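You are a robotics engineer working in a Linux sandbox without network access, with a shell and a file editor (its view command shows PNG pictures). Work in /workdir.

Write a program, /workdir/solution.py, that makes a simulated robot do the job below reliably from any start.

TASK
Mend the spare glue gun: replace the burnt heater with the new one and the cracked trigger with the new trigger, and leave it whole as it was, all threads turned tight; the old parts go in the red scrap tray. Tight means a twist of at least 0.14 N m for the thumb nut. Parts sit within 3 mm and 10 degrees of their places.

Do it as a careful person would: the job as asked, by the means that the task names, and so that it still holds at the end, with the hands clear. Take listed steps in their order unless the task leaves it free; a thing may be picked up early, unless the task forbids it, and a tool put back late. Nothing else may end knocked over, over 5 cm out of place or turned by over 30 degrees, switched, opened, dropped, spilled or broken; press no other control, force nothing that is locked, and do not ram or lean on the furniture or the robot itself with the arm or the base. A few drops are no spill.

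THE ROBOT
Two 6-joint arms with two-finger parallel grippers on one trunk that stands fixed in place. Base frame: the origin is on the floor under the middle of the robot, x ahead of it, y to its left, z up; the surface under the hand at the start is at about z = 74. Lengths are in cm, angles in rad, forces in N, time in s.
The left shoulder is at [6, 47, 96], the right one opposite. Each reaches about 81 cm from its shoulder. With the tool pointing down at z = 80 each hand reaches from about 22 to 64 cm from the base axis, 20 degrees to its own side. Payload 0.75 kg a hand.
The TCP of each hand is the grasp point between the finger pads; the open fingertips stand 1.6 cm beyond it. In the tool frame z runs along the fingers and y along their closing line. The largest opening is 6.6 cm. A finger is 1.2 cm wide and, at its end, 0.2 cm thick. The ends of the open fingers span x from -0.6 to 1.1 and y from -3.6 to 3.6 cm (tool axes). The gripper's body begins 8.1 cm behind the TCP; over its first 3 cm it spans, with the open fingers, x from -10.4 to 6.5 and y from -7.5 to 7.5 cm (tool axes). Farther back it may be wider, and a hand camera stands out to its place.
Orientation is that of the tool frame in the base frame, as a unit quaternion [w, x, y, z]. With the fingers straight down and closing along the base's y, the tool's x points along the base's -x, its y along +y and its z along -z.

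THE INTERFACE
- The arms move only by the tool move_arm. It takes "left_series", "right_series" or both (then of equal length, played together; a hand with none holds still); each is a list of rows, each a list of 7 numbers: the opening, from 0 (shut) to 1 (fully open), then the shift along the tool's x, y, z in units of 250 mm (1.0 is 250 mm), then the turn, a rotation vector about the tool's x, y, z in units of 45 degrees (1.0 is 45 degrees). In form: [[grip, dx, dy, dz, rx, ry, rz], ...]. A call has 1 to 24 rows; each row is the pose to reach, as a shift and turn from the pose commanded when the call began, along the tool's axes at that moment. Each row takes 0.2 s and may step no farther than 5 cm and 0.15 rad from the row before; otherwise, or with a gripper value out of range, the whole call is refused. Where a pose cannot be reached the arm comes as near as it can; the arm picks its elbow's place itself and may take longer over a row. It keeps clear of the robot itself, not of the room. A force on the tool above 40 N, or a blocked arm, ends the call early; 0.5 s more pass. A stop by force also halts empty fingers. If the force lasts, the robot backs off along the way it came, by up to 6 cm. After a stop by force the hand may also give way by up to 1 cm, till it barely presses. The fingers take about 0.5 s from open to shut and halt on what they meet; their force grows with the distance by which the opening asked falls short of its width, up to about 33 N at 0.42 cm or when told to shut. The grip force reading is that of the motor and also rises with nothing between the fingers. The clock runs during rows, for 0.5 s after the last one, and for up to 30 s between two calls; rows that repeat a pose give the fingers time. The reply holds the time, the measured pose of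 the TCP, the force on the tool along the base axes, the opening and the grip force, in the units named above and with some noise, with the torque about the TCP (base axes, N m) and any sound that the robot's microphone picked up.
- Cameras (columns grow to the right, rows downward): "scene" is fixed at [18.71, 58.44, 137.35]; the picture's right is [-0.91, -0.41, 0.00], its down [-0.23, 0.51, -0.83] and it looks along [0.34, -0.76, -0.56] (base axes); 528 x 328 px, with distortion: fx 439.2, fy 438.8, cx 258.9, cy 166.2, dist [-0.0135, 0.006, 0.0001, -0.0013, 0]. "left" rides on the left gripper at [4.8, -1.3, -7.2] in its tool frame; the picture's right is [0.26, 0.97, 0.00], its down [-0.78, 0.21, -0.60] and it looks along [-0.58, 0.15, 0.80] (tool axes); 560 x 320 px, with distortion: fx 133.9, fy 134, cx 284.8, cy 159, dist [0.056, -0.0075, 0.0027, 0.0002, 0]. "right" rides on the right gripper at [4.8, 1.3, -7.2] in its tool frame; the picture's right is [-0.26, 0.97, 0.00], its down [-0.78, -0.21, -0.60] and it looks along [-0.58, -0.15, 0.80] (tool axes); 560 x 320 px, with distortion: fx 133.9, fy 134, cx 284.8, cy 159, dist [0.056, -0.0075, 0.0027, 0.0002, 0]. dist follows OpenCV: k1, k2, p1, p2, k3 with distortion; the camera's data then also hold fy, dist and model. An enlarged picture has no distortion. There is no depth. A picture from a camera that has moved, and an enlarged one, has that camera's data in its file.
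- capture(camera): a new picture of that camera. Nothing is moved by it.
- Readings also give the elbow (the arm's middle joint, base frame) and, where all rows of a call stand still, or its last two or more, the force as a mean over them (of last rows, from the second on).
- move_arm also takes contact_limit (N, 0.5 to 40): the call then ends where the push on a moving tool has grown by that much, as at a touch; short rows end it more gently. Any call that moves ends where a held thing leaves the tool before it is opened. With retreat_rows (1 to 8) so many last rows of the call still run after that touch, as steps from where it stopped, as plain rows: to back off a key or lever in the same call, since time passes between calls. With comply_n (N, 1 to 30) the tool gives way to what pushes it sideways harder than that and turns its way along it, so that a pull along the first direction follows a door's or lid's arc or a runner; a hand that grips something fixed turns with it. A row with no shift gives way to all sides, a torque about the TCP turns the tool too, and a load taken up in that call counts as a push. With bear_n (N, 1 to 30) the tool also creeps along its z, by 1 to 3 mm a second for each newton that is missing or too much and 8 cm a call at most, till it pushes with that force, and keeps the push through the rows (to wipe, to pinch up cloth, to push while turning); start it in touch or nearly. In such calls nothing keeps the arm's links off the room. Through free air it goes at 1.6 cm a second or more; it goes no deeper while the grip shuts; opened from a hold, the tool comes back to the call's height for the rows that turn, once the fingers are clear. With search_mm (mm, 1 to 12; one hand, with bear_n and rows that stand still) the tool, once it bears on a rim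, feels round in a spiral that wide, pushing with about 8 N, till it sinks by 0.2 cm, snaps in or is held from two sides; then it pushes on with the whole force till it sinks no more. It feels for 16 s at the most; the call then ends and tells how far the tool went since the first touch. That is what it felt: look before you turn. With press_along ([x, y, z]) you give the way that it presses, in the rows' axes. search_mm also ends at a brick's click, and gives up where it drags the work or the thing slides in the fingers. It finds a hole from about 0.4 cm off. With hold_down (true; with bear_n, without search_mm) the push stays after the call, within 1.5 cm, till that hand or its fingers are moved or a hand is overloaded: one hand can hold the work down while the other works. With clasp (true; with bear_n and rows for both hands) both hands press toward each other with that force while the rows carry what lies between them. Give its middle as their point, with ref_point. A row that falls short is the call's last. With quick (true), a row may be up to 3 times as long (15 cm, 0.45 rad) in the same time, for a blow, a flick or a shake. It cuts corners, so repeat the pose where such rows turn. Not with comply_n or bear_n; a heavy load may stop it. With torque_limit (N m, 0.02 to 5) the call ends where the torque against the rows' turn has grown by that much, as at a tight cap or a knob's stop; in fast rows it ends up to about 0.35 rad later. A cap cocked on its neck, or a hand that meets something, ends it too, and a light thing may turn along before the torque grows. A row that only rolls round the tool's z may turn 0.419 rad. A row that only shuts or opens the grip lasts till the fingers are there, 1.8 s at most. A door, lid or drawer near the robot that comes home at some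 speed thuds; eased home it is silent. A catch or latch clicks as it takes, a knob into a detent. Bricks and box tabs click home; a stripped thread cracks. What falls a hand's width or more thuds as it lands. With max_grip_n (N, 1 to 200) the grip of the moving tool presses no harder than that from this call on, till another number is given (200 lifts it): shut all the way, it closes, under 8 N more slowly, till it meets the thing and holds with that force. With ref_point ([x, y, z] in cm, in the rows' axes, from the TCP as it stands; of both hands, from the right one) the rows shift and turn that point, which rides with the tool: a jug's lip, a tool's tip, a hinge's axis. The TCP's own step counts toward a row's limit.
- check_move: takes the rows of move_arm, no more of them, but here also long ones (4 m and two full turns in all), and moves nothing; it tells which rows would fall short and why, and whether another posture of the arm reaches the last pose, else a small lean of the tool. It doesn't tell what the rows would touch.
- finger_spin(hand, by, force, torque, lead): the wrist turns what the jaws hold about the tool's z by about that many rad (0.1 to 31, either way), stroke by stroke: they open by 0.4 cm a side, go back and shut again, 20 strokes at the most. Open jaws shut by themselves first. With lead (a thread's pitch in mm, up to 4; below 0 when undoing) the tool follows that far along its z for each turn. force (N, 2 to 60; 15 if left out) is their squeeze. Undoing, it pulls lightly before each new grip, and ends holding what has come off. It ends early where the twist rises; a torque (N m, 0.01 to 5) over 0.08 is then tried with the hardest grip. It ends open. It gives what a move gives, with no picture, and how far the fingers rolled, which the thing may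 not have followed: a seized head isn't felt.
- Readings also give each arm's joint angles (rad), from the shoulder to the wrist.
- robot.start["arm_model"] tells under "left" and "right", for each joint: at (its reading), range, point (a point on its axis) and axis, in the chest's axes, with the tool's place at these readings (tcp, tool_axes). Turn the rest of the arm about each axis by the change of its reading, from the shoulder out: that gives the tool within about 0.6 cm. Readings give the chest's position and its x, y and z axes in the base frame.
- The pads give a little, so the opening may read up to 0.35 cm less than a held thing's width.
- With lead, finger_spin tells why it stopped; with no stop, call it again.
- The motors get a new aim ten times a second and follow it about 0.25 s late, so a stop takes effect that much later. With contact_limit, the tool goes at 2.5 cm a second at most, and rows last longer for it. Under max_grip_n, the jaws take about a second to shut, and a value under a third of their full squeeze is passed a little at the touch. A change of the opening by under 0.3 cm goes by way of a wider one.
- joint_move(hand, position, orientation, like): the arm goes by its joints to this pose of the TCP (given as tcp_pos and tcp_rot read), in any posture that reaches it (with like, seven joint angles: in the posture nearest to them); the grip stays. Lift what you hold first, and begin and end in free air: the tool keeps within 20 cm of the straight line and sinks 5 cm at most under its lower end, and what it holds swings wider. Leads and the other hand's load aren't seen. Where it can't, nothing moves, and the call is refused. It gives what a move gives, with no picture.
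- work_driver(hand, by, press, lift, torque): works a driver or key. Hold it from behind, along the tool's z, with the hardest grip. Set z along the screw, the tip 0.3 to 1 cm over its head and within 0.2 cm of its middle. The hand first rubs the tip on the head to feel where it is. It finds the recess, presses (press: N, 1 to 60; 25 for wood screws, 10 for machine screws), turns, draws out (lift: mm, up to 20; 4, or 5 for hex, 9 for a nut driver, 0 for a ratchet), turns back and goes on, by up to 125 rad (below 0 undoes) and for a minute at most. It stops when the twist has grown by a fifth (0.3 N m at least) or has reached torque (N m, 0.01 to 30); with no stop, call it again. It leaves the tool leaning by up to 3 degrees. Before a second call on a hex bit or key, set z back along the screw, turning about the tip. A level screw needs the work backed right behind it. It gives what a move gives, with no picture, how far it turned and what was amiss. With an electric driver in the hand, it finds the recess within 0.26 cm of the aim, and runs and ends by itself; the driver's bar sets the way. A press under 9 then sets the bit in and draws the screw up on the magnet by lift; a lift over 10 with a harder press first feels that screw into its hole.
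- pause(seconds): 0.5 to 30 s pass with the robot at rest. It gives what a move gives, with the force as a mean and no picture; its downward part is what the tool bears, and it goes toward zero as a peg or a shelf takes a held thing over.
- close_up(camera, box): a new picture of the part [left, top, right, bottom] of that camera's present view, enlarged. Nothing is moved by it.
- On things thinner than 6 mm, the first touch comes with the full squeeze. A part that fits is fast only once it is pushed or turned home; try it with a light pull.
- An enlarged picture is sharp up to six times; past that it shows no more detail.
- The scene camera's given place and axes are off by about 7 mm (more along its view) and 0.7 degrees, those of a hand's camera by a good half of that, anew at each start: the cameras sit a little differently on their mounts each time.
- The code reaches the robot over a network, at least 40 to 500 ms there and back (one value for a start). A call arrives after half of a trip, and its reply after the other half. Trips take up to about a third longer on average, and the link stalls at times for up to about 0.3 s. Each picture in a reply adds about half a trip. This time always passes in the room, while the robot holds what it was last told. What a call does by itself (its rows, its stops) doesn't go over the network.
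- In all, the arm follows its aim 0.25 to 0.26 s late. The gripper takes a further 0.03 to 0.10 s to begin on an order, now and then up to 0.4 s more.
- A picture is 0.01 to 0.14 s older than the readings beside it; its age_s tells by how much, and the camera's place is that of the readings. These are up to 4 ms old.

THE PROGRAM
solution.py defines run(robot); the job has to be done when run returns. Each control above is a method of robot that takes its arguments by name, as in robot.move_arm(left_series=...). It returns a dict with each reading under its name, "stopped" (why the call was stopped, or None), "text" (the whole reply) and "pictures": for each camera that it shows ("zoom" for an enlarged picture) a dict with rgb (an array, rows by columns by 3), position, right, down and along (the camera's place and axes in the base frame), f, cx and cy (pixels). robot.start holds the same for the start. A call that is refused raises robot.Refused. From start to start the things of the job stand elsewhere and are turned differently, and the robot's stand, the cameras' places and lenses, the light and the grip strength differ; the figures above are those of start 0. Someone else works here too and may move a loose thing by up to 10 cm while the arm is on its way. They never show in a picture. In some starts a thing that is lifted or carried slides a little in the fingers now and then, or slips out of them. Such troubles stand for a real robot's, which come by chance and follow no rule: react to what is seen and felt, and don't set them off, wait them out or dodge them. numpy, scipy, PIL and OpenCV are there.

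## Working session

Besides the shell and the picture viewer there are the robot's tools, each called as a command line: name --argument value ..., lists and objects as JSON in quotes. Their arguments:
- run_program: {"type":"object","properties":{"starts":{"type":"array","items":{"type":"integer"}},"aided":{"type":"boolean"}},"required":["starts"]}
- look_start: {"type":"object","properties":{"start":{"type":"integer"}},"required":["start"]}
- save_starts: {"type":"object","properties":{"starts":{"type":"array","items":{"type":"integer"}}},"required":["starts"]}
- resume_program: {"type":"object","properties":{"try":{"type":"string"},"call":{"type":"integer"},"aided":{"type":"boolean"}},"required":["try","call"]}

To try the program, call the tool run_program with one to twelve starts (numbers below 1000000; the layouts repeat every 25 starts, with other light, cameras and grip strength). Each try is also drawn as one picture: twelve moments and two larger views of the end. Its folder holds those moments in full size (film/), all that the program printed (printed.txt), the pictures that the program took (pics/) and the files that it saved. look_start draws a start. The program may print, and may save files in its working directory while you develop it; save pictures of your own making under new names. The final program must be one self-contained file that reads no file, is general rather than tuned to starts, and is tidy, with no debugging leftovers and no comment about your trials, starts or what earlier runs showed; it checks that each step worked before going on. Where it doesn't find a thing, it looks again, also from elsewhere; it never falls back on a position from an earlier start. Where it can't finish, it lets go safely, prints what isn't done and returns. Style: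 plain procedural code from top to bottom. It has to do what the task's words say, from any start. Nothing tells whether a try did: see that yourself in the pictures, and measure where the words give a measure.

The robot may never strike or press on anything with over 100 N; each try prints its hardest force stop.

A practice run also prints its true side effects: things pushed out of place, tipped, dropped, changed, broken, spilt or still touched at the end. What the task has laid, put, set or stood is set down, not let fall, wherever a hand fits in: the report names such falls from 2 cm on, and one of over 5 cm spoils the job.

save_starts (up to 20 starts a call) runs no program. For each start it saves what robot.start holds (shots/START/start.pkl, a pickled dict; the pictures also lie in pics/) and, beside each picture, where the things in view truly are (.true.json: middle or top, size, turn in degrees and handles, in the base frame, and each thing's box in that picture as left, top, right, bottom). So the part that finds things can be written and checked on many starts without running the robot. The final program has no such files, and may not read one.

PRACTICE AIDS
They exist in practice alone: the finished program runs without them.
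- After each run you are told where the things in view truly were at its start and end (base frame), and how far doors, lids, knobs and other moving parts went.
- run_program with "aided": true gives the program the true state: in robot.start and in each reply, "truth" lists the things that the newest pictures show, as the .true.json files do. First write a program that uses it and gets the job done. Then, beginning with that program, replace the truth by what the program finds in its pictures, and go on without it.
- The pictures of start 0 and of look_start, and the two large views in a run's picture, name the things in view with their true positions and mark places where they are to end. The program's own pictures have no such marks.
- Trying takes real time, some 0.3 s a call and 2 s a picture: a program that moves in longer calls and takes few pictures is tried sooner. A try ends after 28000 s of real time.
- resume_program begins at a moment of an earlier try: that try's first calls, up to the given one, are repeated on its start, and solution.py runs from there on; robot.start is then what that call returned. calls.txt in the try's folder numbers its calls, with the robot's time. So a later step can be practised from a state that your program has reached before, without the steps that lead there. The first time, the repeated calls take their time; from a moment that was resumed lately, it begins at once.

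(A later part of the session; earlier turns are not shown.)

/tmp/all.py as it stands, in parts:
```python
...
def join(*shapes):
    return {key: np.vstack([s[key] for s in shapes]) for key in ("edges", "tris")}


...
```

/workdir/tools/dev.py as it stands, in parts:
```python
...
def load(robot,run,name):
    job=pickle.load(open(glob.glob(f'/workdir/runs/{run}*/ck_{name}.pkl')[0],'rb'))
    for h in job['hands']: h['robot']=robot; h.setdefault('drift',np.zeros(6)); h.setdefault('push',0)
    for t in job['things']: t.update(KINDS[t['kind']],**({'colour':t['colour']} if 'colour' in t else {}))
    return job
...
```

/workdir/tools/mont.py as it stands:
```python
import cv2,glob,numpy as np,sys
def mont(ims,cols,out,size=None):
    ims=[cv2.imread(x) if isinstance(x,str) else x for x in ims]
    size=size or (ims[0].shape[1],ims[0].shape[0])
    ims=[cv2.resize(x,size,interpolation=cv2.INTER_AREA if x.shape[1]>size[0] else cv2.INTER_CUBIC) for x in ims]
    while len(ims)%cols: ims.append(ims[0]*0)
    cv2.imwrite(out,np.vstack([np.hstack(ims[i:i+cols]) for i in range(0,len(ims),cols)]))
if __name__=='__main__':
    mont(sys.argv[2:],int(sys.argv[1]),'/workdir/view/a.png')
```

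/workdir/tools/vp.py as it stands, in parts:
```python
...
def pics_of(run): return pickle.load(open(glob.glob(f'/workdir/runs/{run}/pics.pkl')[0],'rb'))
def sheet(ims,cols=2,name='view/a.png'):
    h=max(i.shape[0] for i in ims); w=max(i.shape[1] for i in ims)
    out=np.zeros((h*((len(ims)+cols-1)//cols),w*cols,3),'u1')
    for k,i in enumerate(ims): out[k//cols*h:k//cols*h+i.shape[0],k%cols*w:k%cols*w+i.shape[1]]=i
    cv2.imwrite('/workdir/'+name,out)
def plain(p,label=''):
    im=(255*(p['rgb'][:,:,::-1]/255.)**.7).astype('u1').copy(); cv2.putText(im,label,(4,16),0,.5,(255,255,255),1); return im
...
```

```bash
cd /workdir && cat tools/common.py && python3 -c "
import pickle,numpy as np
s=pickle.load(open('shots/0/start.pkl','rb'))
for n in ('left','right'):
    m=s['arm_model'][n]; print(n)
    for k in m: print(' ',k,np.round(m[k],3).tolist())
"; ls runs | tail -8; cat runs/028_start1/printed.txt | cut -c1-220 | tail -60
```

```text
import numpy as np, cv2, pickle, json, glob, sys
from scipy.spatial.transform import Rotation as Ro
sys.path.insert(0,'/workdir/tools')
from mont import mont
def q2R(q): return Ro.from_quat([q[1],q[2],q[3],q[0]]).as_matrix()
def T(R=np.eye(3),p=(0,0,0)):
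    M=np.eye(4); M[:3,:3]=R; M[:3,3]=p; return M
inv=np.linalg.inv
def Rz(d): return Ro.from_euler('z',d,degrees=True).as_matrix()
def camT(p):
    R=np.array([p['right'],p['down'],p['along']],float).T
    u,_,v=np.linalg.svd(R); return T(u@v,p['position'])
def proj(p,C,X):
    Y=(np.asarray(X,float)-C[:3,3])@C[:3,:3]
    x=Y[...,0]/Y[...,2]; y=Y[...,1]/Y[...,2]
    if 'dist' in p:
        k1,k2,p1,p2,k3=p['dist']; r=x*x+y*y; s=1+k1*r+k2*r*r+k3*r**3
        x,y=x*s+2*p1*x*y+p2*(r+2*x*x), y*s+p1*(r+2*y*y)+2*p2*x*y
    return np.stack([p['f']*x+p['cx'],p.get('fy',p['f'])*y+p['cy']],-1),Y[...,2]
def ortho(p,C,z,x0,x1,y0,y1,ppc=50,grid=True,gain=1.):
    xs=x0+(np.arange(int((x1-x0)*ppc))+.5)/ppc; ys=y1-(np.arange(int((y1-y0)*ppc))+.5)/ppc
    X,Y=np.meshgrid(xs,ys); uv,d=proj(p,C,np.stack([X,Y,X*0+z],-1))
    uv[d<0.5]=-10
    im=cv2.remap(np.ascontiguousarray(p['rgb'][:,:,::-1]),uv[...,0].astype('f4'),uv[...,1].astype('f4'),cv2.INTER_CUBIC)
    im=np.clip(im*float(gain),0,255).astype('u1')
    if grid:
        for x in range(int(np.ceil(x0)),int(x1)+1):
            u=int((x-x0)*ppc); cv2.putText(im,str(x),(u-4,10),0,.35,(255,255,0),1)
            for y in range(int(np.ceil(y0)),int(y1)+1):
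                v=int((y1-y)*ppc); cv2.drawMarker(im,(u,v),(255,255,0),0,5,1)
        for y in range(int(np.ceil(y0)),int(y1)+1): cv2.putText(im,str(y),(0,int((y1-y)*ppc)+3),0,.35,(255,255,0),1)
    return im
left
  at [0.965, 0.557, 0.0, 1.025, 0.0, 1.578, 0.96]
  range [[-3.054, 3.054], [-1.815, 1.222], [0.0, 0.0], [0.035, 3.107], [-3.054, 3.054], [-1.833, 2.199], [-3.054, 3.054]]
  point [[6.0, 47.0, -4.81], [6.0, 47.0, 0.0], [6.0, 47.0, 0.0], [17.91, 29.8, 22.31], [29.29, 13.35, 22.09], [34.98, 5.13, 21.98], [34.87, 5.29, 11.51]]
  axis [[0.0, 0.0, -1.0], [0.822, 0.569, 0.0], [0.0, 0.0, 0.0], [0.822, 0.569, 0.0], [-0.569, 0.822, 0.011], [0.822, 0.569, -0.0], [0.011, -0.015, 1.0]]
024_start0
025_start0
026_start0
027_start0
028_start1
028_start11
028_start5
028_start9
   trued [43.29 -1.61 75.19] rv[ -0.   -0.  -91.7] 0.061 3
   [555] move_arm clock: 821.5 | left hand out of reach, approached as far as the arm can: row 1 (row 1: joint 6 at its end (1 is at the shoulder); short by 0.3 cm and 0.14 rad)  
   [556] move_arm clock: 823.5 | left hand out of reach, approached as far as the arm can: row 7 (row 7: the arm is stretched; short by 0.7 cm and 0.087 rad)  
   [558] move_arm clock: 825.4 | left hand out of reach, approached as far as the arm can: row 3 (row 3: joint 2, 6 at its end (1 is at the shoulder); short by 0.1 cm and 0.332 rad)  
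   [559] move_arm clock: 826.3 | left hand out of reach, approached as far as the arm can: row 1 (row 1: joint 2, 3, 6 at its end (1 is at the shoulder); short by 0.8 cm and 0.14 rad)  
   [562] move_arm clock: 831.4 | right hand out of reach, approached as far as the arm can: row 6 (row 6: the arm would meet the other arm; short by 0.5 cm and 0.0 rad)  
   [565] move_arm clock: 836.5 | left hand out of reach, approached as far as the arm can: row 1 (row 1: joint 6 at its end (1 is at the shoulder); short by 0.1 cm and 0.384 rad)  
   [566] move_arm clock: 837.4 | left hand out of reach, approached as far as the arm can: row 1 (row 1: joint 6 at its end (1 is at the shoulder); short by 2.8 cm and 0.035 rad)  
   [568] move_arm clock: 838.6 | left hand out of reach, approached as far as the arm can: row 1 (row 1: joint 2, 6 at its end (1 is at the shoulder); short by 0.1 cm and 0.384 rad)  
   [569] move_arm clock: 839.7 | left hand out of reach, approached as far as the arm can: row 1 (row 1: joint 6 at its end (1 is at the shoulder); short by 3.4 cm and 0.017 rad)  
   [570] move_arm clock: 841.9 | right hand out of reach, approached as far as the arm can: row 6 (row 6: joint 2, 3 at its end (1 is at the shoulder); short by 4.1 cm and 0.07 rad)  
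   [572] move_arm clock: 843.3 | right hand out of reach, approached as far as the arm can: row 2 (row 2: the arm is stretched; short by 4.5 cm and 0.07 rad)  
   [574] move_arm clock: 844.5 | right hand out of reach, approached as far as the arm can: row 1 (row 1: joint 2 at its end (1 is at the shoulder); short by 4.3 cm and 0.07 rad)  
   [575] move_arm clock: 845.5 | left hand out of reach, approached as far as the arm can: row 1 (row 1: joint 2, 3, 6 at its end (1 is at the shoulder); short by 0.1 cm and 0.367 rad)  
   [576] move_arm clock: 846.4 | left hand out of reach, approached as far as the arm can: row 1 (row 1: joint 2, 6 at its end (1 is at the shoulder); short by 1.8 cm and 0.14 rad)  
   [578] move_arm clock: 847.6 | left hand out of reach, approached as far as the arm can: row 1 (row 1: joint 2, 3, 6 at its end (1 is at the shoulder); short by 0.1 cm and 0.384 rad)  
   [579] move_arm clock: 849.3 | left hand out of reach, approached as far as the arm can: row 4 (row 4: the arm is stretched; short by 2.9 cm and 0.017 rad)  
   [580] move_arm clock: 850.2 | right hand out of reach, approached as far as the arm can: row 1 (row 1: the arm is stretched; short by 4.4 cm and 0.017 rad)  
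   [582] move_arm clock: 851.5 | right hand out of reach, approached as far as the arm can: row 1 (row 1: joint 2 at its end (1 is at the shoulder); short by 2.1 cm and 0.035 rad) | stops so far: 1, the hardest at 40 N |
Again: the right hand was stopped on its way
   [583] move_arm clock: 855.2 | stops so far: 1, the hardest at 40 N  
   [585] move_arm clock: 858.6 | stops so far: 1, the hardest at 40 N  
   inspect upper nut [50.19  0.1  76.29] rv[-7.7 81.7  6.5] 82 0.35
   [587] move_arm clock: 860.7 | stops so far: 1, the hardest at 40 N  
   [589] move_arm clock: 863.0 | stops so far: 1, the hardest at 40 N  
   [591] move_arm clock: 866.3 | stops so far: 1, the hardest at 40 N  
   inspect upper nut [50.59  0.33 75.73] rv[-6.3 91.7  3. ] 92 0.34
   [593] move_arm clock: 868.7 | stops so far: 1, the hardest at 40 N  
   [595] move_arm clock: 870.8 | stops so far: 1, the hardest at 40 N  
   [597] move_arm clock: 874.1 | stops so far: 1, the hardest at 40 N  
   inspect upper nut [50.66  0.13 76.11] rv[-8.5 92.3  7.5] 93 0.31
   [599] joint_move clock: 875.4 | stops so far: 1, the hardest at 40 N  
   [600] joint_move clock: 876.3 | stops so far: 1, the hardest at 40 N  
   [601] move_arm clock: 879.6 | stops so far: 1, the hardest at 40 N  
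   [602] move_arm clock: 880.9 | left hand out of reach, approached as far as the arm can: row 1 (row 1: joint 3, 6 at its end (1 is at the shoulder); short by 0.2 cm and 0.14 rad) | stops so far: 1, the hardest at 40 N 
   [603] move_arm clock: 881.9 | left hand out of reach, approached as far as the arm can: row 2 (row 2: the arm is stretched; short by 4.0 cm and 0.052 rad) | stops so far: 1, the hardest at 40 N  
   [605] move_arm clock: 883.3 | left hand out of reach, approached as far as the arm can: row 1 (row 1: joint 3, 6 at its end (1 is at the shoulder); short by 1.2 cm and 0.07 rad) | stops so far: 1, the hardest at 40 N 
   [606] move_arm clock: 884.4 | left hand out of reach, approached as far as the arm can: row 2 (row 2: the arm is stretched; short by 0.5 cm and 0.07 rad) | stops so far: 1, the hardest at 40 N  
   [608] move_arm clock: 885.7 | left hand out of reach, approached as far as the arm can: row 1 (row 1: the arm is stretched; short by 0.6 cm and 0.087 rad) | stops so far: 1, the hardest at 40 N  
   [609] move_arm clock: 886.8 | left hand out of reach, approached as far as the arm can: row 2 (row 2: the arm is stretched; short by 0.5 cm and 0.035 rad) | stops so far: 1, the hardest at 40 N  
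   [610] move_arm clock: 887.7 | left hand out of reach, approached as far as the arm can: row 1 (row 1: the arm is stretched; short by 0.7 cm and 0.07 rad) | stops so far: 1, the hardest at 40 N  
   [612] move_arm clock: 891.1 | left hand out of reach, approached as far as the arm can: row 12 (row 12: the arm is stretched; short by 1.1 cm and 0.087 rad) | stops so far: 1, the hardest at 40 N  
   [613] move_arm clock: 895.8 | stops so far: 1, the hardest at 40 N  
   [615] move_arm clock: 900.4 | stops so far: 1, the hardest at 40 N  
   [617] move_arm clock: 904.2 | stops so far: 1, the hardest at 40 N  
   [619] move_arm clock: 908.2 | stops so far: 1, the hardest at 40 N  
   [620] move_arm clock: 910.7 | stops so far: 1, the hardest at 40 N  
   [622] move_arm clock: 912.9 | stops so far: 1, the hardest at 40 N  
   [624] move_arm clock: 915.4 | stops so far: 1, the hardest at 40 N  
   [625] move_arm clock: 916.4 | left hand out of reach, approached as far as the arm can: row 1 (row 1: joint 6 at its end (1 is at the shoulder); short by 0.1 cm and 0.122 rad) | stops so far: 1, the hardest at 40 N  
   [626] move_arm clock: 917.2 | left hand out of reach, approached as far as the arm can: row 1 (row 1: joint 6 at its end (1 is at the shoulder); short by 4.6 cm and 0.0 rad) | stops so far: 1, the hardest at 40 N  
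   [628] move_arm clock: 918.4 | left hand out of reach, approached as far as the arm can: row 1 (row 1: joint 6 at its end (1 is at the shoulder); short by 0.1 cm and 0.332 rad) | stops so far: 1, the hardest at 40 N  
   [629] move_arm clock: 919.3 | stops so far: 1, the hardest at 40 N  
   [630] move_arm clock: 922.0 | stops so far: 1, the hardest at 40 N  
   [632] move_arm clock: 924.1 | stops so far: 1, the hardest at 40 N  
   [634] move_arm clock: 926.3 | stops so far: 1, the hardest at 40 N  
Stopped: the upper nut isn't to be seen.
   [636] move_arm clock: 927.4 | stops so far: 1, the hardest at 40 N  
   [637] move_arm clock: 929.1 | stops so far: 1, the hardest at 40 N  
Not done: do up the upper nut, do up the lower nutTraceback (most recent call last):
  File "<string>", line 6, in <module>
    for k in m: print(' ',k,np.round(m[k],3).tolist())
                            ~~~~~~~~^^^^^^^^
    return _wrapfunc(a, 'round', decimals=decimals, out=out)
    return _wrapit(obj, method, *args, **kwds)
    result = getattr(arr, method)(*args, **kwds)
numpy._core._exceptions._UFuncOutputCastingError: Cannot cast ufunc 'multiply' output from dtype('float64') to dtype('bool') with casting rule 'same_kind'
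```

```bash
cd /workdir && python3 -c "
import pickle,numpy as np
s=pickle.load(open('shots/0/start.pkl','rb'))
for n in ('left','right'):
    m=s['arm_model'][n]; print(n)
    for k in ('at','axis','tool_axes','tcp'): print(' ',k,np.round(m[k],3).tolist())
"; grep -n "Again\|checkpoint\|plan" runs/028_start9/printed.txt | cut -c1-200; sed -n 1,200p runs/028_start1/printed.txt | grep -n "lower\|load\|gripped\|plan" | cut -c1-330
```

```text
left
  at [0.965, 0.557, 0.0, 1.025, 0.0, 1.578, 0.96]
  axis [[0.0, 0.0, -1.0], [0.822, 0.569, 0.0], [0.0, 0.0, 0.0], [0.822, 0.569, 0.0], [-0.569, 0.822, 0.011], [0.822, 0.569, -0.0], [0.011, -0.015, 1.0]]
  tool_axes [[-1.0, 0.005, 0.01], [0.005, 1.0, 0.015], [-0.01, 0.015, -1.0]]
  tcp [34.77, 5.43, 2.01]
right
  at [0.877, 0.115, 0.0, 1.39, -0.0, 1.652, 0.873]
  axis [[0.0, 0.0, 1.0], [-0.769, 0.64, 0.0], [0.0, 0.0, 0.0], [-0.769, 0.64, 0.0], [0.638, 0.767, 0.066], [-0.769, 0.64, -0.0], [-0.009, -0.012, -1.0]]
  tool_axes [[-1.0, -0.003, 0.009], [-0.003, 1.0, -0.012], [-0.008, -0.012, -1.0]]
  tcp [30.95, -17.03, 11.12]
4:## checkpoint 14 at call 24, t=43.2
7:## checkpoint 13 at call 28, t=50.3
10:## checkpoint 12 at call 32, t=56.8
55:  plan upper nut left [44.16 12.55 81.66] rv[ 145.  -106.2    1.6] [50.83 13.08 75.27] rv[-0.1  0.1 45.7] True 168.1
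61:## checkpoint 11 at call 97, t=184.1
100:  plan lower nut left [39.96  1.55 81.72] rv[ 133.3 -120.3    0.8] [32.44  3.15 75.15] rv[  0.    0.  -44.6] True 274.9
104:## checkpoint 10 at call 152, t=288.1
106:  plan cover left [42.13  5.66 78.75] rv[  85.8 -158.2   -0. ] [28.09 24.35 75.16] rv[  0.    0.  -44.6] True 288.1
114:## checkpoint 09 at call 183, t=321.5
116:  plan link left [44.74  9.21 78.77] rv[   5.5 -171.9    0.4] [48.03  1.73 75.22] rv[ -0.   -0.  164.6] True 321.5
123:## checkpoint 08 at call 206, t=358.3
125:  plan burnt heater left [39.97 14.95 78.4 ] rv[ -68.3 -166.5   -0.1] [32.83 -3.67 75.31] rv[ -0.   -0.1 165.4] False 358.3
134:  plan burnt heater right [32.12 -3.56 77.9 ] rv[173.  -21.6  31.9] [ 62.19 -13.28  75.5 ] rv[  -0.    -0.  -136.9] True 393.3
139:Again: the burnt heater isn't where it was
141:  plan burnt heater right [31.81 -3.39 77.79] rv[173.2 -21.5  32.1] [ 62.19 -13.28  75.5 ] rv[  -0.    -0.  -136.9] True 415.0
144:Again: the fingers don't get round the burnt heater
145:  plan burnt heater right [31.79 -3.23 77.8 ] rv[172.8 -22.9  32. ] [ 62.19 -13.28  75.5 ] rv[  -0.    -0.  -136.9] True 429.0
147:Again: the fingers don't get round the burnt heater
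91:  plan upper nut right [49.03 -2.16 81.72] rv[-137.2   94.2   23.4] [ 44.08 -12.59  75.16] rv[ 0.  0. 90.] True 289.4
92:   load [-0.16 -0.14  0.01] rv[-0.3  0.2 -0.1] 0.6 loose [-0.2   0.07  0.11] rv[ 0.1 -2.6 -0.5] 0.54
93:   lower [-0.06 -0.   -0.07] ([0.03, 0.08, 0.27], 1.3) ([0.03, 0.02, -0.08], 4.2) ([0.07, 0.07, -0.1], 8.2)
96:   next: take off lower nut 
132:  plan lower nut right [38.28 -6.82 81.32] rv[177.1  32.4   0. ] [ 47.97 -16.54  75.17] rv[ 0.   0.  30.1] True 392.7
133:   load [-0.06 -0.03 -0.  ] rv[-0.3  0.   0.3] 0.5 loose [ 0.   -0.05 -0.01] rv[ 0.2 -3.9  0.7] 0.54
134:   lower [-0.2  -0.12 -0.23] ([0.09, -0.03, 0.19], 0.5) ([0.17, 0.07, 0.01], 4.4) ([0.18, 0.08, -0.03], 8.1)
135:   see lower nut [15.15  5.34 -0.08] rv[ -0.2   0.1 113. ] 0.56 loose [15.17  5.33 -0.11] rv[ -1.7   0.3 111.8] 0.59
138:  plan cover right [41.88 -5.81 78.77] rv[-179.1  -18.1    0. ] [30.    7.46 75.18] rv[  0.    0.  -59.9] True 405.6
141:   gripped cover 4.26 [-0.02 -0.01  0.13] [ 0.14 -0.11  0.29] [ 0.85  0.88  1.08  0.    1.18 -2.49]
142:   load [-0.21 -0.01  0.02] rv[ 0.2 -0.1  0.3] 0.84 loose [ 0.05 -0.2  -0.05] rv[-0.1 -0.1 -0.3] 0.84
143:   lower [-0.1   0.01  0.01] ([-0.15, -0.08, 0.14], 0.9) ([0.03, 0.17, 0.06], 5.5)
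147:  plan link right [46.77 -4.72 78.8 ] rv[ 63.1 168.5  -0. ] [ 52.01 -12.5   75.26] rv[ -0.1   0.  180. ] True 437.6
150:   gripped link 1.04 [-0.07 -0.07  0.04] [-0.04  0.01 -0.24] [0.8  1.09 0.68 0.01 1.37 1.51]
151:   load [-0.    0.02 -0.01] rv[ 0.1  0.5 -0.3] 0.72 loose [-0.    0.01  0.03] rv[-0.2  1.2  0.4] 0.75
152:   lower [-0.09 -0.   -0.15] ([0.12, -0.06, 0.26], 0.3) ([0.13, -0.06, 0.09], 5.9)
156:  plan burnt heater right [47.69  1.92 78.27] rv[-115.6 -116.   -21.6] [ 33.33 -20.23  75.47] rv[-0.  -0.  62.9] True 466.8
159:   gripped burnt heater 1.94 [0.05 0.   0.02] [ 0.02  0.12 -0.11] [0.79 1.15 0.63 0.29 1.12 2.26]
160:   load [ 0.01  0.01 -0.02] rv[-0.3 -0.   0. ] 0.84 loose [-0.03  0.01  0.07] rv[1.  0.3 0.5] 0.9
161:   lower [0.09 0.11 0.08] ([0.04, -0.03, 0.27], 1.4) ([0.05, -0.01, 0.12], 7.9)
165:  plan cracked trigger right [42.39 -1.36 77.81] rv[-179.4   13.8   -0. ] [ 38.2  -24.38  75.5 ] rv[ 0.3 -0.   3.2] True 499.8
168:   gripped cracked trigger 1.4 [-0.03  0.05  0.08] [-0.11 -0.09 -0.42] [ 0.9   1.08  0.75  0.    1.31 -2.07]
169:   load [-0.03  0.04 -0.03] rv[ 1.1 -0.1  1.3] 0.67 loose [0.04 0.   0.17] rv[ 0.2  2.6 -1. ] 0.74
170:   lower [-0.01  0.01  0.07] ([0.07, 0.02, 0.24], 1.6) ([0.28, 0.08, 0.12], 11.5)
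174:  plan new heater right [ 52.46 -20.64  77.94] rv[-55.1 171.4   0. ] [ 51.49 -23.43  75.3 ] rv[   0.    0. -120.] False 529.4
176:   gripped new heater 1.93 [-0.02 -0.01 -0.  ] [ 0.18 -0.12  0.1 ] [ 0.51  0.85  1.18 -0.    1.11 -0.11]
177:   load [ 0.05  0.   -0.  ] rv[ 0.3 -0.  -0.1] 0.78 loose [-0.06 -0.01  0.01] rv[-0.9 -0.1  0. ] 0.79
178:   lower [0.09 0.05 0.06] ([0.04, 0.02, 0.19], 0.1) ([-0.08, -0.05, -0.18], 3.0) ([0.0, 0.01, -0.24], 8.2)
180:  plan new heater right [ 51.14 -24.1   77.89] rv[-144.6  -84.   -26.6] [47.76  2.77 75.62] rv[  0.   0. -90.] True 555.9
182:   gripped new heater 1.93 [ 0.01 -0.01 -0.01] [ 0.02 -0.   -0.06] [0.38 0.64 1.67 0.42 0.59 2.15]
183:   load [-0.    0.01 -0.  ] rv[-0.2 -0.2 -0. ] 0.78 loose [0.01 0.03 0.  ] rv[ 1.9 -0.5  0.7] 0.82
185:   load [-0.   -0.01  0.  ] rv[-0.1 -0.1 -0.1] 0.79 loose [ 0.01 -0.   -0.01] rv[ 0.5 -0.3  0.3] 0.79
187:   lower [0.03 0.   0.02] ([0.08, 0.02, 1.22], 1.7) ([-0.04, 0.09, 0.73], 0.9) ([0.09, 0.11, 0.51], 3.2) ([0.09, 0.12, 0.48], 5.2)
188:   load [0. 0. 0.] rv[-0.1 -0.1 -0. ] 0.79 loose [ 0.01  0.01 -0.02] rv[ 0.6 -0.3  0.3] 0.8
190:   lower [-0.02 -0.08 -0.13] ([-0.02, -0.06, 0.75], 1.8) ([-0.04, 0.04, 0.39], 0.5) ([0.14, 0.24, 0.02], 7.7) ([0.12, 0.21, 0.03], 2.5) ([0.14, 0.27, -0.04], 12.5)
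195:  plan new trigger right [54.49 -4.04 77.49] rv[-103.5  120.2   23.9] [ 52.23 -22.97  75.12] rv[  0.1   0.1 179.6] False 597.4
197:   gripped new trigger 1.41 [-0.02 -0.03  0.12] [-0.17 -0.01 -0.36] [ 0.63  1.12  0.74  0.39  0.99 -0.97]
198:   load [ 0.03 -0.11  0.02] rv[-0.2 -0.2 -1.4] 0.61 loose [-0.11  0.    0.02] rv[ 0.2 -0.3  1.4] 0.62
199:   lower [-0.12  0.02 -0.1 ] ([0.04, -0.01, 0.26], 1.7) ([0.1, -0.02, 0.1], 5.2)
```

```bash
cd /workdir && python3 - <<'E'
import json,glob
for s in range(25):
    T=json.load(open(glob.glob(f'shots/{s}/pics/*scene*.true.json')[0]))
    if s==0: print(type(T), T if isinstance(T,dict) else T[:3])
    L=T if isinstance(T,list) else T.get('things',T)
    print(s,' | '.join(f"{t['name'][-11:]} {t.get('centre')} y{t.get('yaw')} t{t.get('tilt')}" for t in L if any(k in t['name'] for k in('new','tray','board'))))
E
```

```text
<class 'dict'> {'time_s': 0.0, 'things': [{'name': 'new heater', 'centre': [50.4, -33.0, 76.2], 'size': [9.4, 2.0, 2.0], 'yaw': -21.0, 'tilt': 0, 'foot_top_z': [75.2, 77.2]}, {'name': 'new trigger', 'centre': [32.3, -2.1, 76.2], 'size': [3.4, 6.2, 2.0], 'yaw': 169.0, 'tilt': 0, 'foot_top_z': [75.2, 77.2], 'box': [315, 238, 345, 262]}, {'name': 'glue gun cover', 'centre': [43.2, -0.7, 77.3], 'size': [15.9, 14.3, 1.6], 'yaw': -90.0, 'tilt': 0, 'foot_top_z': [76.5, 78.1], 'box': [230, 204, 320, 260]}, {'name': 'thumb nut', 'centre': [49.4, -1.5, 78.7], 'size': [2.0, 2.0, 1.2], 'yaw': -90.0, 'tilt': 0, 'foot_top_z': [78.1, 79.3], 'box': [243, 214, 254, 224]}, {'name': 'thumb nut', 'centre': [38.8, -6.2, 78.7], 'size': [2.0, 2.0, 1.2], 'yaw': -90.0, 'tilt': 0, 'foot_top_z': [78.1, 79.3], 'box': [301, 214, 311, 223]}, {'name': 'burnt heater', 'centre': [48.2, 4.4, 76.5], 'size': [9.4, 2.0, 2.0], 'yaw': -90.0, 'tilt':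 0, 'foot_top_z': [75.5, 77.5], 'box': [230, 256, 238, 266]}, {'name': 'cracked trigger', 'centre': [43.2, -1.6, 76.4], 'size': [3.4, 6.2, 2.0], 'yaw': -90.0, 'tilt': 3, 'foot_top_z': [75.3, 77.6], 'box': [268, 233, 290, 249]}, {'name': 'red scrap tray', 'top': [43.3, -18.9, 75.6], 'size': [12.0, 11.4], 'yaw': 75.0}, {'name': 'beige project board', 'centre': [40.5, 0.0, 75.0], 'size': [74.0, 32.0, 2.1], 'yaw': -90.0, 'tilt': 0, 'foot_top_z': [74.0, 76.1], 'box': [133, 144, 389, 335]}, {'name': 'glue gun body', 'centre': [43.2, -0.8, 77.1], 'size': [15.9, 14.3, 3.8], 'yaw': -90.0, 'tilt': 0, 'foot_top_z': [75.2, 79.0], 'box': [231, 226, 319, 265]}, {'name': 'red scrap tray', 'centre': [43.3, -18.9, 76.4], 'size': [13.0, 12.5, 2.5], 'yaw': -105.0, 'tilt': 0, 'foot_top_z': [75.2, 77.7], 'box': [268, 164, 343, 215]}, {'name': 'glue gun leaflet', 'centre': [70.0, 6.9, 87.3], 'size': [42.0, 19.3, 26.5], 'yaw': -85.0, 'tilt': 0, 'foot_top_z': [74.0, 100.5], 'box': [-1, 77, 224, 331]}]}
0 new heater [50.4, -33.0, 76.2] y-21.0 t0 | new trigger [32.3, -2.1, 76.2] y169.0 t0 |  scrap tray None y75.0 tNone | oject board [40.5, 0.0, 75.0] y-90.0 t0 |  scrap tray [43.3, -18.9, 76.4] y-105.0 t0
1 new heater [52.1, -20.8, 76.2] y36.0 t0 | new trigger [54.4, -2.9, 76.2] y-179.0 t0 |  scrap tray None y154.0 tNone |  scrap tray [36.5, -22.9, 76.4] y-26.0 t0 | oject board [40.5, 0.0, 75.0] y-90.0 t0
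2 new heater [52.5, -28.1, 76.2] y6.0 t0 | new trigger [49.5, -35.3, 76.2] y-57.0 t0 |  scrap tray None y157.0 tNone | oject board [40.5, 0.0, 75.0] y-90.0 t0 |  scrap tray [36.0, -18.8, 76.4] y-23.0 t0
3 new heater [31.4, -11.2, 76.2] y89.0 t0 | new trigger [53.2, -18.2, 76.2] y135.0 t0 |  scrap tray None y90.0 tNone | oject board [40.5, 0.0, 75.0] y-90.0 t0 |  scrap tray [33.5, -28.5, 76.4] y-90.0 t0
4 new heater [47.4, -28.4, 76.2] y-101.0 t0 | new trigger [48.1, -39.6, 76.2] y5.0 t0 |  scrap tray None y79.0 tNone | oject board [40.5, -5.0, 75.0] y-90.0 t0 |  scrap tray [36.3, -29.5, 76.4] y-101.0 t0
5 new heater [60.0, -25.2, 76.2] y92.0 t0 | new trigger [48.9, -19.0, 76.2] y-29.0 t0 |  scrap tray None y86.0 tNone |  scrap tray [36.4, -24.0, 76.4] y-94.0 t0 | oject board [45.5, -5.0, 75.0] y-90.0 t0
6 new heater [46.5, -30.7, 76.2] y-175.0 t0 | new trigger [46.5, -19.9, 76.2] y-72.0 t0 |  scrap tray None y90.0 tNone | oject board [40.5, -5.0, 75.0] y-90.0 t0 |  scrap tray [33.5, -33.5, 76.4] y-90.0 t0
7 new heater [51.9, -22.7, 76.2] y51.0 t0 | new trigger [36.7, -14.9, 76.2] y-34.0 t0 |  scrap tray None y90.0 tNone |  scrap tray [33.5, -28.5, 76.4] y-90.0 t0 | oject board [40.5, 0.0, 75.0] y-90.0 t0
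8 new heater [37.1, -14.4, 76.2] y45.0 t0 | new trigger [58.3, -28.0, 75.5] y-91.0 t90 |  scrap tray None y90.0 tNone | oject board [40.5, 0.0, 75.0] y-90.0 t0 |  scrap tray [33.5, -28.5, 76.4] y-90.0 t0
9 new heater [52.5, 3.2, 76.2] y115.0 t0 | new trigger [45.4, -4.2, 76.2] y-157.0 t0 |  scrap tray None y104.0 tNone | oject board [35.7, 7.4, 75.0] y-45.0 t0 |  scrap tray [61.6, -9.8, 76.4] y-76.0 t0
10 new heater [52.4, -20.0, 76.2] y34.0 t0 | new trigger [31.5, -13.7, 76.2] y-100.0 t0 |  scrap tray None y90.0 tNone |  scrap tray [33.5, -28.5, 76.4] y-90.0 t0 | oject board [40.5, 0.0, 75.0] y-90.0 t0
11 new heater [43.4, -11.5, 76.2] y80.0 t0 | new trigger [48.1, -36.4, 75.0] y6.0 t0 |  scrap tray None y-14.0 tNone |  scrap tray [33.2, -29.4, 76.4] y166.0 t0 | oject board [30.5, -5.0, 75.0] y-90.0 t0
12 new heater [46.3, -21.3, 76.2] y-109.0 t0 | new trigger [57.9, -29.2, 75.6] y-172.0 t28 |  scrap tray None y80.0 tNone | oject board [40.5, 0.0, 75.0] y-90.0 t0 |  scrap tray [32.8, -24.1, 76.4] y-100.0 t0
13 new heater [32.5, -11.4, 76.2] y-83.0 t0 | new trigger [54.3, 5.6, 76.2] y-175.0 t0 |  scrap tray None y90.0 tNone |  scrap tray [33.5, -28.5, 76.4] y-90.0 t0 | oject board [40.5, 0.0, 75.0] y-90.0 t0
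14 new heater [45.8, -34.3, 76.2] y179.0 t0 | new trigger [49.6, -27.8, 76.2] y-171.0 t0 |  scrap tray None y105.0 tNone | oject board [35.5, 0.0, 75.0] y-90.0 t0 |  scrap tray [34.1, -19.6, 76.4] y-75.0 t0
15 new heater [50.0, -15.6, 76.2] y-105.0 t0 | new trigger [30.6, -17.2, 76.2] y108.0 t0 |  scrap tray None y90.0 tNone |  scrap tray [33.5, -28.5, 76.4] y-90.0 t0 | oject board [40.5, 0.0, 75.0] y-90.0 t0
16 new heater [53.8, -21.0, 76.2] y-64.0 t0 | new trigger [50.2, -31.7, 76.2] y-96.0 t0 |  scrap tray None y90.0 tNone |  scrap tray [33.5, -28.5, 76.4] y-90.0 t0 | oject board [40.5, 0.0, 75.0] y-90.0 t0
17 new heater [42.8, -17.3, 76.2] y1.0 t0 | new trigger [50.7, -26.9, 76.2] y-115.0 t0 |  scrap tray None y90.0 tNone | oject board [40.5, -5.0, 75.0] y-90.0 t0 |  scrap tray [33.5, -33.5, 76.4] y-90.0 t0
18 new heater [53.3, -33.3, 76.2] y-170.0 t0 | new trigger [46.7, -27.4, 76.2] y85.0 t0 |  scrap tray None y90.0 tNone | oject board [40.5, 0.0, 75.0] y-90.0 t0 |  scrap tray [33.5, -28.5, 76.4] y-90.0 t0
19 new heater [44.3, -30.9, 76.2] y107.0 t0 | new trigger [48.0, -14.0, 76.2] y176.0 t0 |  scrap tray None y90.0 tNone | oject board [40.5, 0.0, 75.0] y-90.0 t0 |  scrap tray [33.5, -28.5, 76.4] y-90.0 t0
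20 new heater [59.4, -29.0, 75.4] y138.0 t30 | new trigger [48.2, -13.7, 76.2] y-55.0 t0 |  scrap tray None y90.0 tNone |  scrap tray [33.5, -28.5, 76.4] y-90.0 t0 | oject board [40.5, 0.0, 75.0] y-90.0 t0
21 new heater [29.6, -7.4, 76.2] y-115.0 t0 | new trigger [42.8, -15.6, 76.2] y11.0 t0 |  scrap tray None y90.0 tNone |  scrap tray [33.5, -28.5, 76.4] y-90.0 t0 | oject board [40.5, 0.0, 75.0] y-90.0 t0
22 new heater [33.2, -12.3, 76.2] y178.0 t0 | new trigger [49.5, -28.1, 76.2] y82.0 t0 |  scrap tray None y90.0 tNone | oject board [40.5, 0.0, 75.0] y-90.0 t0 |  scrap tray [33.5, -28.5, 76.4] y-90.0 t0
23 new heater [51.0, -30.6, 76.2] y81.0 t0 | new trigger [41.9, -13.8, 76.2] y85.0 t0 |  scrap tray None y90.0 tNone |  scrap tray [33.5, -28.5, 76.4] y-90.0 t0 | oject board [40.5, 0.0, 75.0] y-90.0 t0
24 new heater [52.9, -20.2, 76.2] y-100.0 t0 | new trigger [31.3, -10.5, 76.2] y-67.0 t0 |  scrap tray None y90.0 tNone | oject board [40.5, 0.0, 75.0] y-90.0 t0 |  scrap tray [33.5, -28.5, 76.4] y-90.0 t0
```

```bash
cd /workdir && cat tools/vp.py tools/vl.py tools/ba.py | head -140; for s in 8 12 20; do python3 tools/vp.py 018_start$s | head -20; done
```

```text
"""view logged pictures: vp.py run i j k ..."""
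import sys
exec(open('/workdir/tools/dev.py').read())
def pics_of(run): return pickle.load(open(glob.glob(f'/workdir/runs/{run}/pics.pkl')[0],'rb'))
def sheet(ims,cols=2,name='view/a.png'):
    h=max(i.shape[0] for i in ims); w=max(i.shape[1] for i in ims)
    out=np.zeros((h*((len(ims)+cols-1)//cols),w*cols,3),'u1')
    for k,i in enumerate(ims): out[k//cols*h:k//cols*h+i.shape[0],k%cols*w:k%cols*w+i.shape[1]]=i
    cv2.imwrite('/workdir/'+name,out)
def plain(p,label=''):
    im=(255*(p['rgb'][:,:,::-1]/255.)**.7).astype('u1').copy(); cv2.putText(im,label,(4,16),0,.5,(255,255,255),1); return im
if __name__=='__main__':
    P=pics_of(sys.argv[1])
    if len(sys.argv)==2:
        for k,p in enumerate(P): print(k,p['hand'],p['tool'][:3,3].round(1),p['opening'],round(p['f']))
    else: sheet([plain(P[int(k)],k) for k in sys.argv[2:]],2 if len(sys.argv)<7 else 3)
"""view the call log: vl.py run first last"""
import sys
exec(open('/workdir/tools/dev.py').read())
L=pickle.load(open(glob.glob(f'/workdir/runs/{sys.argv[1]}/log.pkl')[0],'rb'))
for e in L:
    if int(sys.argv[2])<=e['n']<=int(sys.argv[3]):
        print(e['n'],e['hand'][0],e['who'][:7],e['clock'],e['at'][:3,3].round(2),'tilt',round(180-tilt_of(e['at'])),'F',e['force'],'op',e['opening'],'q',e['q'].round(2),'lead',None if e['aim'] is None else (1000*(e['aim']-e['q'])).round(), e['way'][:3].astype(int))
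"""development: bundle adjustment of shape parameters"""
import sys,pickle,glob,json
sys.path.insert(0,'/workdir/tools')
exec(open('/workdir/src/a_geom.py').read()); exec(open('/workdir/src/b_fit.py').read())
from mont import mont
def q2R(q): return Rotation.from_quat([q[1],q[2],q[3],q[0]]).as_matrix()
def camT(p):
    R=np.array([p['right'],p['down'],p['along']],float).T
    u,_,v=np.linalg.svd(R); return pose(p['position'],u@v)
def toolT(r,h): return pose(r[h+'_tcp_pos'],q2R(r[h+'_tcp_rot']))
def dT(x): return pose(x[:3],rot(x[3:6]))
def draw(pic,items,scale=2,blockers=(),gamma=.7,crop=None,spacing=4):
    im=(255*(pic['rgb'][:,:,::-1]/255.)**gamma).astype('u1')
    im=cv2.resize(im,None,fx=scale,fy=scale,interpolation=cv2.INTER_CUBIC)
    cols=[(255,0,255),(255,255,0),(0,255,255),(0,0,255),(255,128,0),(255,255,255)]
    for k,(sh,M) in enumerate(items):
        bl=list(blockers)+[apply(m,s['tris']) for j,(s,m) in enumerate(items) if j!=k]
        if not len(sh['edges']): continue
        i,s=edge_samples(pic,sh,M,bl,spacing)
        uv=pixels(pic,apply(M,edge_points(sh,i,s)[0]))
        for u,v in (uv+.5)*scale-.5: cv2.circle(im,(int(round(u*16)),int(round(v*16))),12,cols[k%6],-1,cv2.LINE_AA,4)
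    if crop: im=im[int(crop[1]*scale):int(crop[3]*scale),int(crop[0]*scale):int(crop[2]*scale)]
    return im
def adjust(build,par,free,views,poses,schedule=((14,5),(8,3),(5,1.5),(3,1),(3,.8)),prior=None,psig=.15,verbose=True,spacing=5):
    """build(par)->dict of shapes; views: list of (pic,[(shape name, fn(poses)->M, [pose keys])]); poses: dict key->4x4 (right perturbed)
    prior: dict key->(M0,sigmas)"""
    idx=[(k,j) for k in free for j in range(np.size(par[k]))]
    par={k:np.array(v,float) for k,v in par.items()}; par0={k:v.copy() for k,v in par.items()}
    keys=list(poses); n=len(idx)+6*len(keys); prior=prior or {}
    for reach,width in schedule:
        S=build(par); obs=[]
        dS=[]
        for k,j in idx:
            q={a:b.copy() for a,b in par.items()}; q[k].reshape(-1)[j]+=1e-4; dS.append(build(q))
        for pic,items in views:
            Ms=[fn(poses) for _,fn,_ in items]
            for a,(name,fn,pk) in enumerate(items):
                sh=S[name] if isinstance(name,str) else name
                if not len(sh['edges']) or pk is None: continue
                bl=[apply(Ms[b],(S[it[0]] if isinstance(it[0],str) else it[0])['tris']) for b,it in enumerate(items) if b!=a]
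                i,s=edge_samples(pic,sh,Ms[a],bl,spacing)
                if len(i)<3: continue
                P,al=edge_points(sh,i,s); uv,nr=edge_normals(pic,Ms[a],P,al)
                pl,w=edge_peaks(pic,uv,nr,reach)
                J=np.zeros((len(i),n))
                if isinstance(name,str):
                  for c,d in enumerate(dS):
                    Pd=edge_points(d[name],i,s)[0]
                    if np.any(Pd!=P): J[:,c]=((pixels(pic,apply(Ms[a],Pd))-uv)*nr).sum(1)/1e-4
                for key in pk:
                    for j in range(6):
                        q=dict(poses); q[key]=poses[key]@dT(np.eye(6)[j]*1e-5)
                        J[:,len(idx)+6*keys.index(key)+j]=((pixels(pic,apply(fn(q),P))-uv)*nr).sum(1)/1e-5
                obs.append((J,pl,w))
        J=np.vstack([o[0] for o in obs]); pl=np.vstack([o[1] for o in obs]); w=np.vstack([o[2] for o in obs])
        x=np.zeros(n); H0=np.zeros(n); x0=np.zeros(n)
        for c,(k,j) in enumerate(idx): H0[c]=1/psig**2; x0[c]=par0[k].reshape(-1)[j]-par[k].reshape(-1)[j]
        for c,key in enumerate(keys):
            sl=slice(len(idx)+6*c,len(idx)+6*c+6)
            if key in prior:
                M0,sg=prior[key]; D=inv(poses[key])@M0; x0[sl]=np.r_[D[:3,3],rotvec(D)]; H0[sl]=1/np.array(sg)**2
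            else: H0[sl]=[1,1,1,100,100,100]
        for it in range(8):
            m,v=nearest_peak(pl,w,J@x,width*(1.6 if it<3 else 1))
            W=v/width**2/2; H=J.T@(J*W[:,None])+np.diag(H0)
            x+=np.linalg.solve(H,J.T@(W*m)+H0*(x0-x))
        for c,(k,j) in enumerate(idx): par[k].reshape(-1)[j]+=x[c]
        for c,key in enumerate(keys): poses[key]=poses[key]@dT(x[len(idx)+6*c:][:6])
        if verbose: print('reach',reach,'n',len(m),'vote %.2f'%v.mean(),'rms %.2f'%np.sqrt((v*m*m).sum()/v.sum()))
    sd=np.sqrt(np.diag(inv(H))); sds={}
    for c,(k,j) in enumerate(idx): sds.setdefault(k,[]).append(sd[c])
    if verbose:
        for k in free: print(f"  {k}={np.round(par[k],3).tolist()}, #sd {np.max(sds[k]):.3f}")
    return par,poses
def ortho(p,M,z,x0,x1,y0,y1,ppc=50,grid=True,gamma=.75):
    """M: frame in camera axes"""
    xs=x0+(np.arange(int((x1-x0)*ppc))+.5)/ppc; ys=y1-(np.arange(int((y1-y0)*ppc))+.5)/ppc
    X,Y=np.meshgrid(xs,ys); uv=pixels(p,apply(M,np.stack([X,Y,X*0+z],-1)))
    im=cv2.remap(np.ascontiguousarray(p['rgb'][:,:,::-1]),uv[...,0].astype('f4'),uv[...,1].astype('f4'),cv2.INTER_CUBIC)
    im=(255*(im/255.)**gamma).astype('u1')
    if grid:
        for x in range(int(np.ceil(x0)),int(np.floor(x1))+1):
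            u=int((x-x0)*ppc); cv2.putText(im,str(x),(u-4,10),0,.35,(255,255,0),1)
            for y in range(int(np.ceil(y0)),int(np.floor(y1))+1): cv2.drawMarker(im,(u,int((y1-y)*ppc)),(255,255,0),0,5,1)
        for y in range(int(np.ceil(y0)),int(np.floor(y1))+1): cv2.putText(im,str(y),(0,int((y1-y)*ppc)+3),0,.35,(255,255,0),1)
    return im
def back(p,M,uv,axis,val):
    """pixel onto the plane axis=val of frame M (in camera axes)"""
    C=inv(M); d=C[:3,:3]@[(uv[0]-p['cx'])/p['f'],(uv[1]-p['cy'])/p['f'],1]
    return C[:3,3]+d*(val-C[axis,3])/d[axis]
def tri(obs):
    A=np.zeros((3,3));b=np.zeros(3)
    for p,M,uv in obs:
        C=inv(M); d=unit(C[:3,:3]@[(uv[0]-p['cx'])/p['f'],(uv[1]-p['cy'])/p['f'],1]); Q=np.eye(3)-np.outer(d,d); A+=Q;b+=Q@C[:3,3]
    return np.linalg.solve(A,b)
np.set_printoptions(suppress=True,precision=3,linewidth=170)
0 right [40.6 -5.4 93.7] 6.59 494
1 right [40.6 -5.4 93.7] 6.59 293
2 right [ 40.  -24.9  94. ] 6.59 308
3 right [ 55.  -23.5  93.8] 6.59 297
4 right [45.4 -9.8 93.5] 6.59 332
5 right [31.  -6.4 93.1] 6.59 293
6 right [ 45.8 -39.7  93.8] 6.59 297
7 right [ 38.5 -12.8  85.7] 6.59 305
8 right [ 38.7 -12.8  85.6] 6.59 321
9 right [ 59.6 -27.5  84.6] 6.59 309
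10 right [ 59.5 -27.4  84.5] 6.59 304
0 right [40.7 -5.3 94. ] 6.57 488
1 right [40.7 -5.2 94. ] 6.57 296
2 right [ 39.6 -24.8  94. ] 6.57 306
3 right [ 54.8 -23.6  93.6] 6.57 297
4 right [45.4 -9.7 93.8] 6.57 344
5 right [31.1 -6.1 93.4] 6.57 298
6 right [ 45.8 -39.9  93.4] 6.57 294
7 right [ 48.  -20.1  85.6] 6.57 325
8 right [ 47.9 -20.2  85.4] 6.57 309
9 right [ 59.8 -28.7  84.8] 6.57 317
10 right [ 60.  -28.5  84.7] 6.57 310
0 right [40.9 -5.2 93.8] 6.58 494
1 right [40.9 -5.2 93.8] 6.58 293
2 right [ 39.9 -24.9  94. ] 6.58 303
3 right [ 54.8 -23.7  93.8] 6.58 293
4 right [ 45.5 -10.1  93.7] 6.58 344
5 right [31.1 -6.3 93.3] 6.58 290
6 right [ 45.9 -39.6  93.7] 6.58 293
7 right [ 60.2 -28.8  84.7] 6.58 324
8 right [ 60.2 -28.8  84.5] 6.58 303
9 right [ 49.7 -12.4  85.2] 6.58 303
10 right [ 49.8 -12.4  85.3] 6.58 304
```

```bash
cd /workdir && python3 - <<'E'
import sys; sys.argv=['x']
__name__='m'
exec(open('tools/vp.py').read())
ims=[]
for s,ks in ((8,(9,10)),(12,(9,10)),(20,(7,8))):
    P=pics_of(f'018_start{s}')
    ims+=[plain(P[k],f'{s}:{k}') for k in ks]
sheet(ims,2)
E
```

```text
(no output)
```

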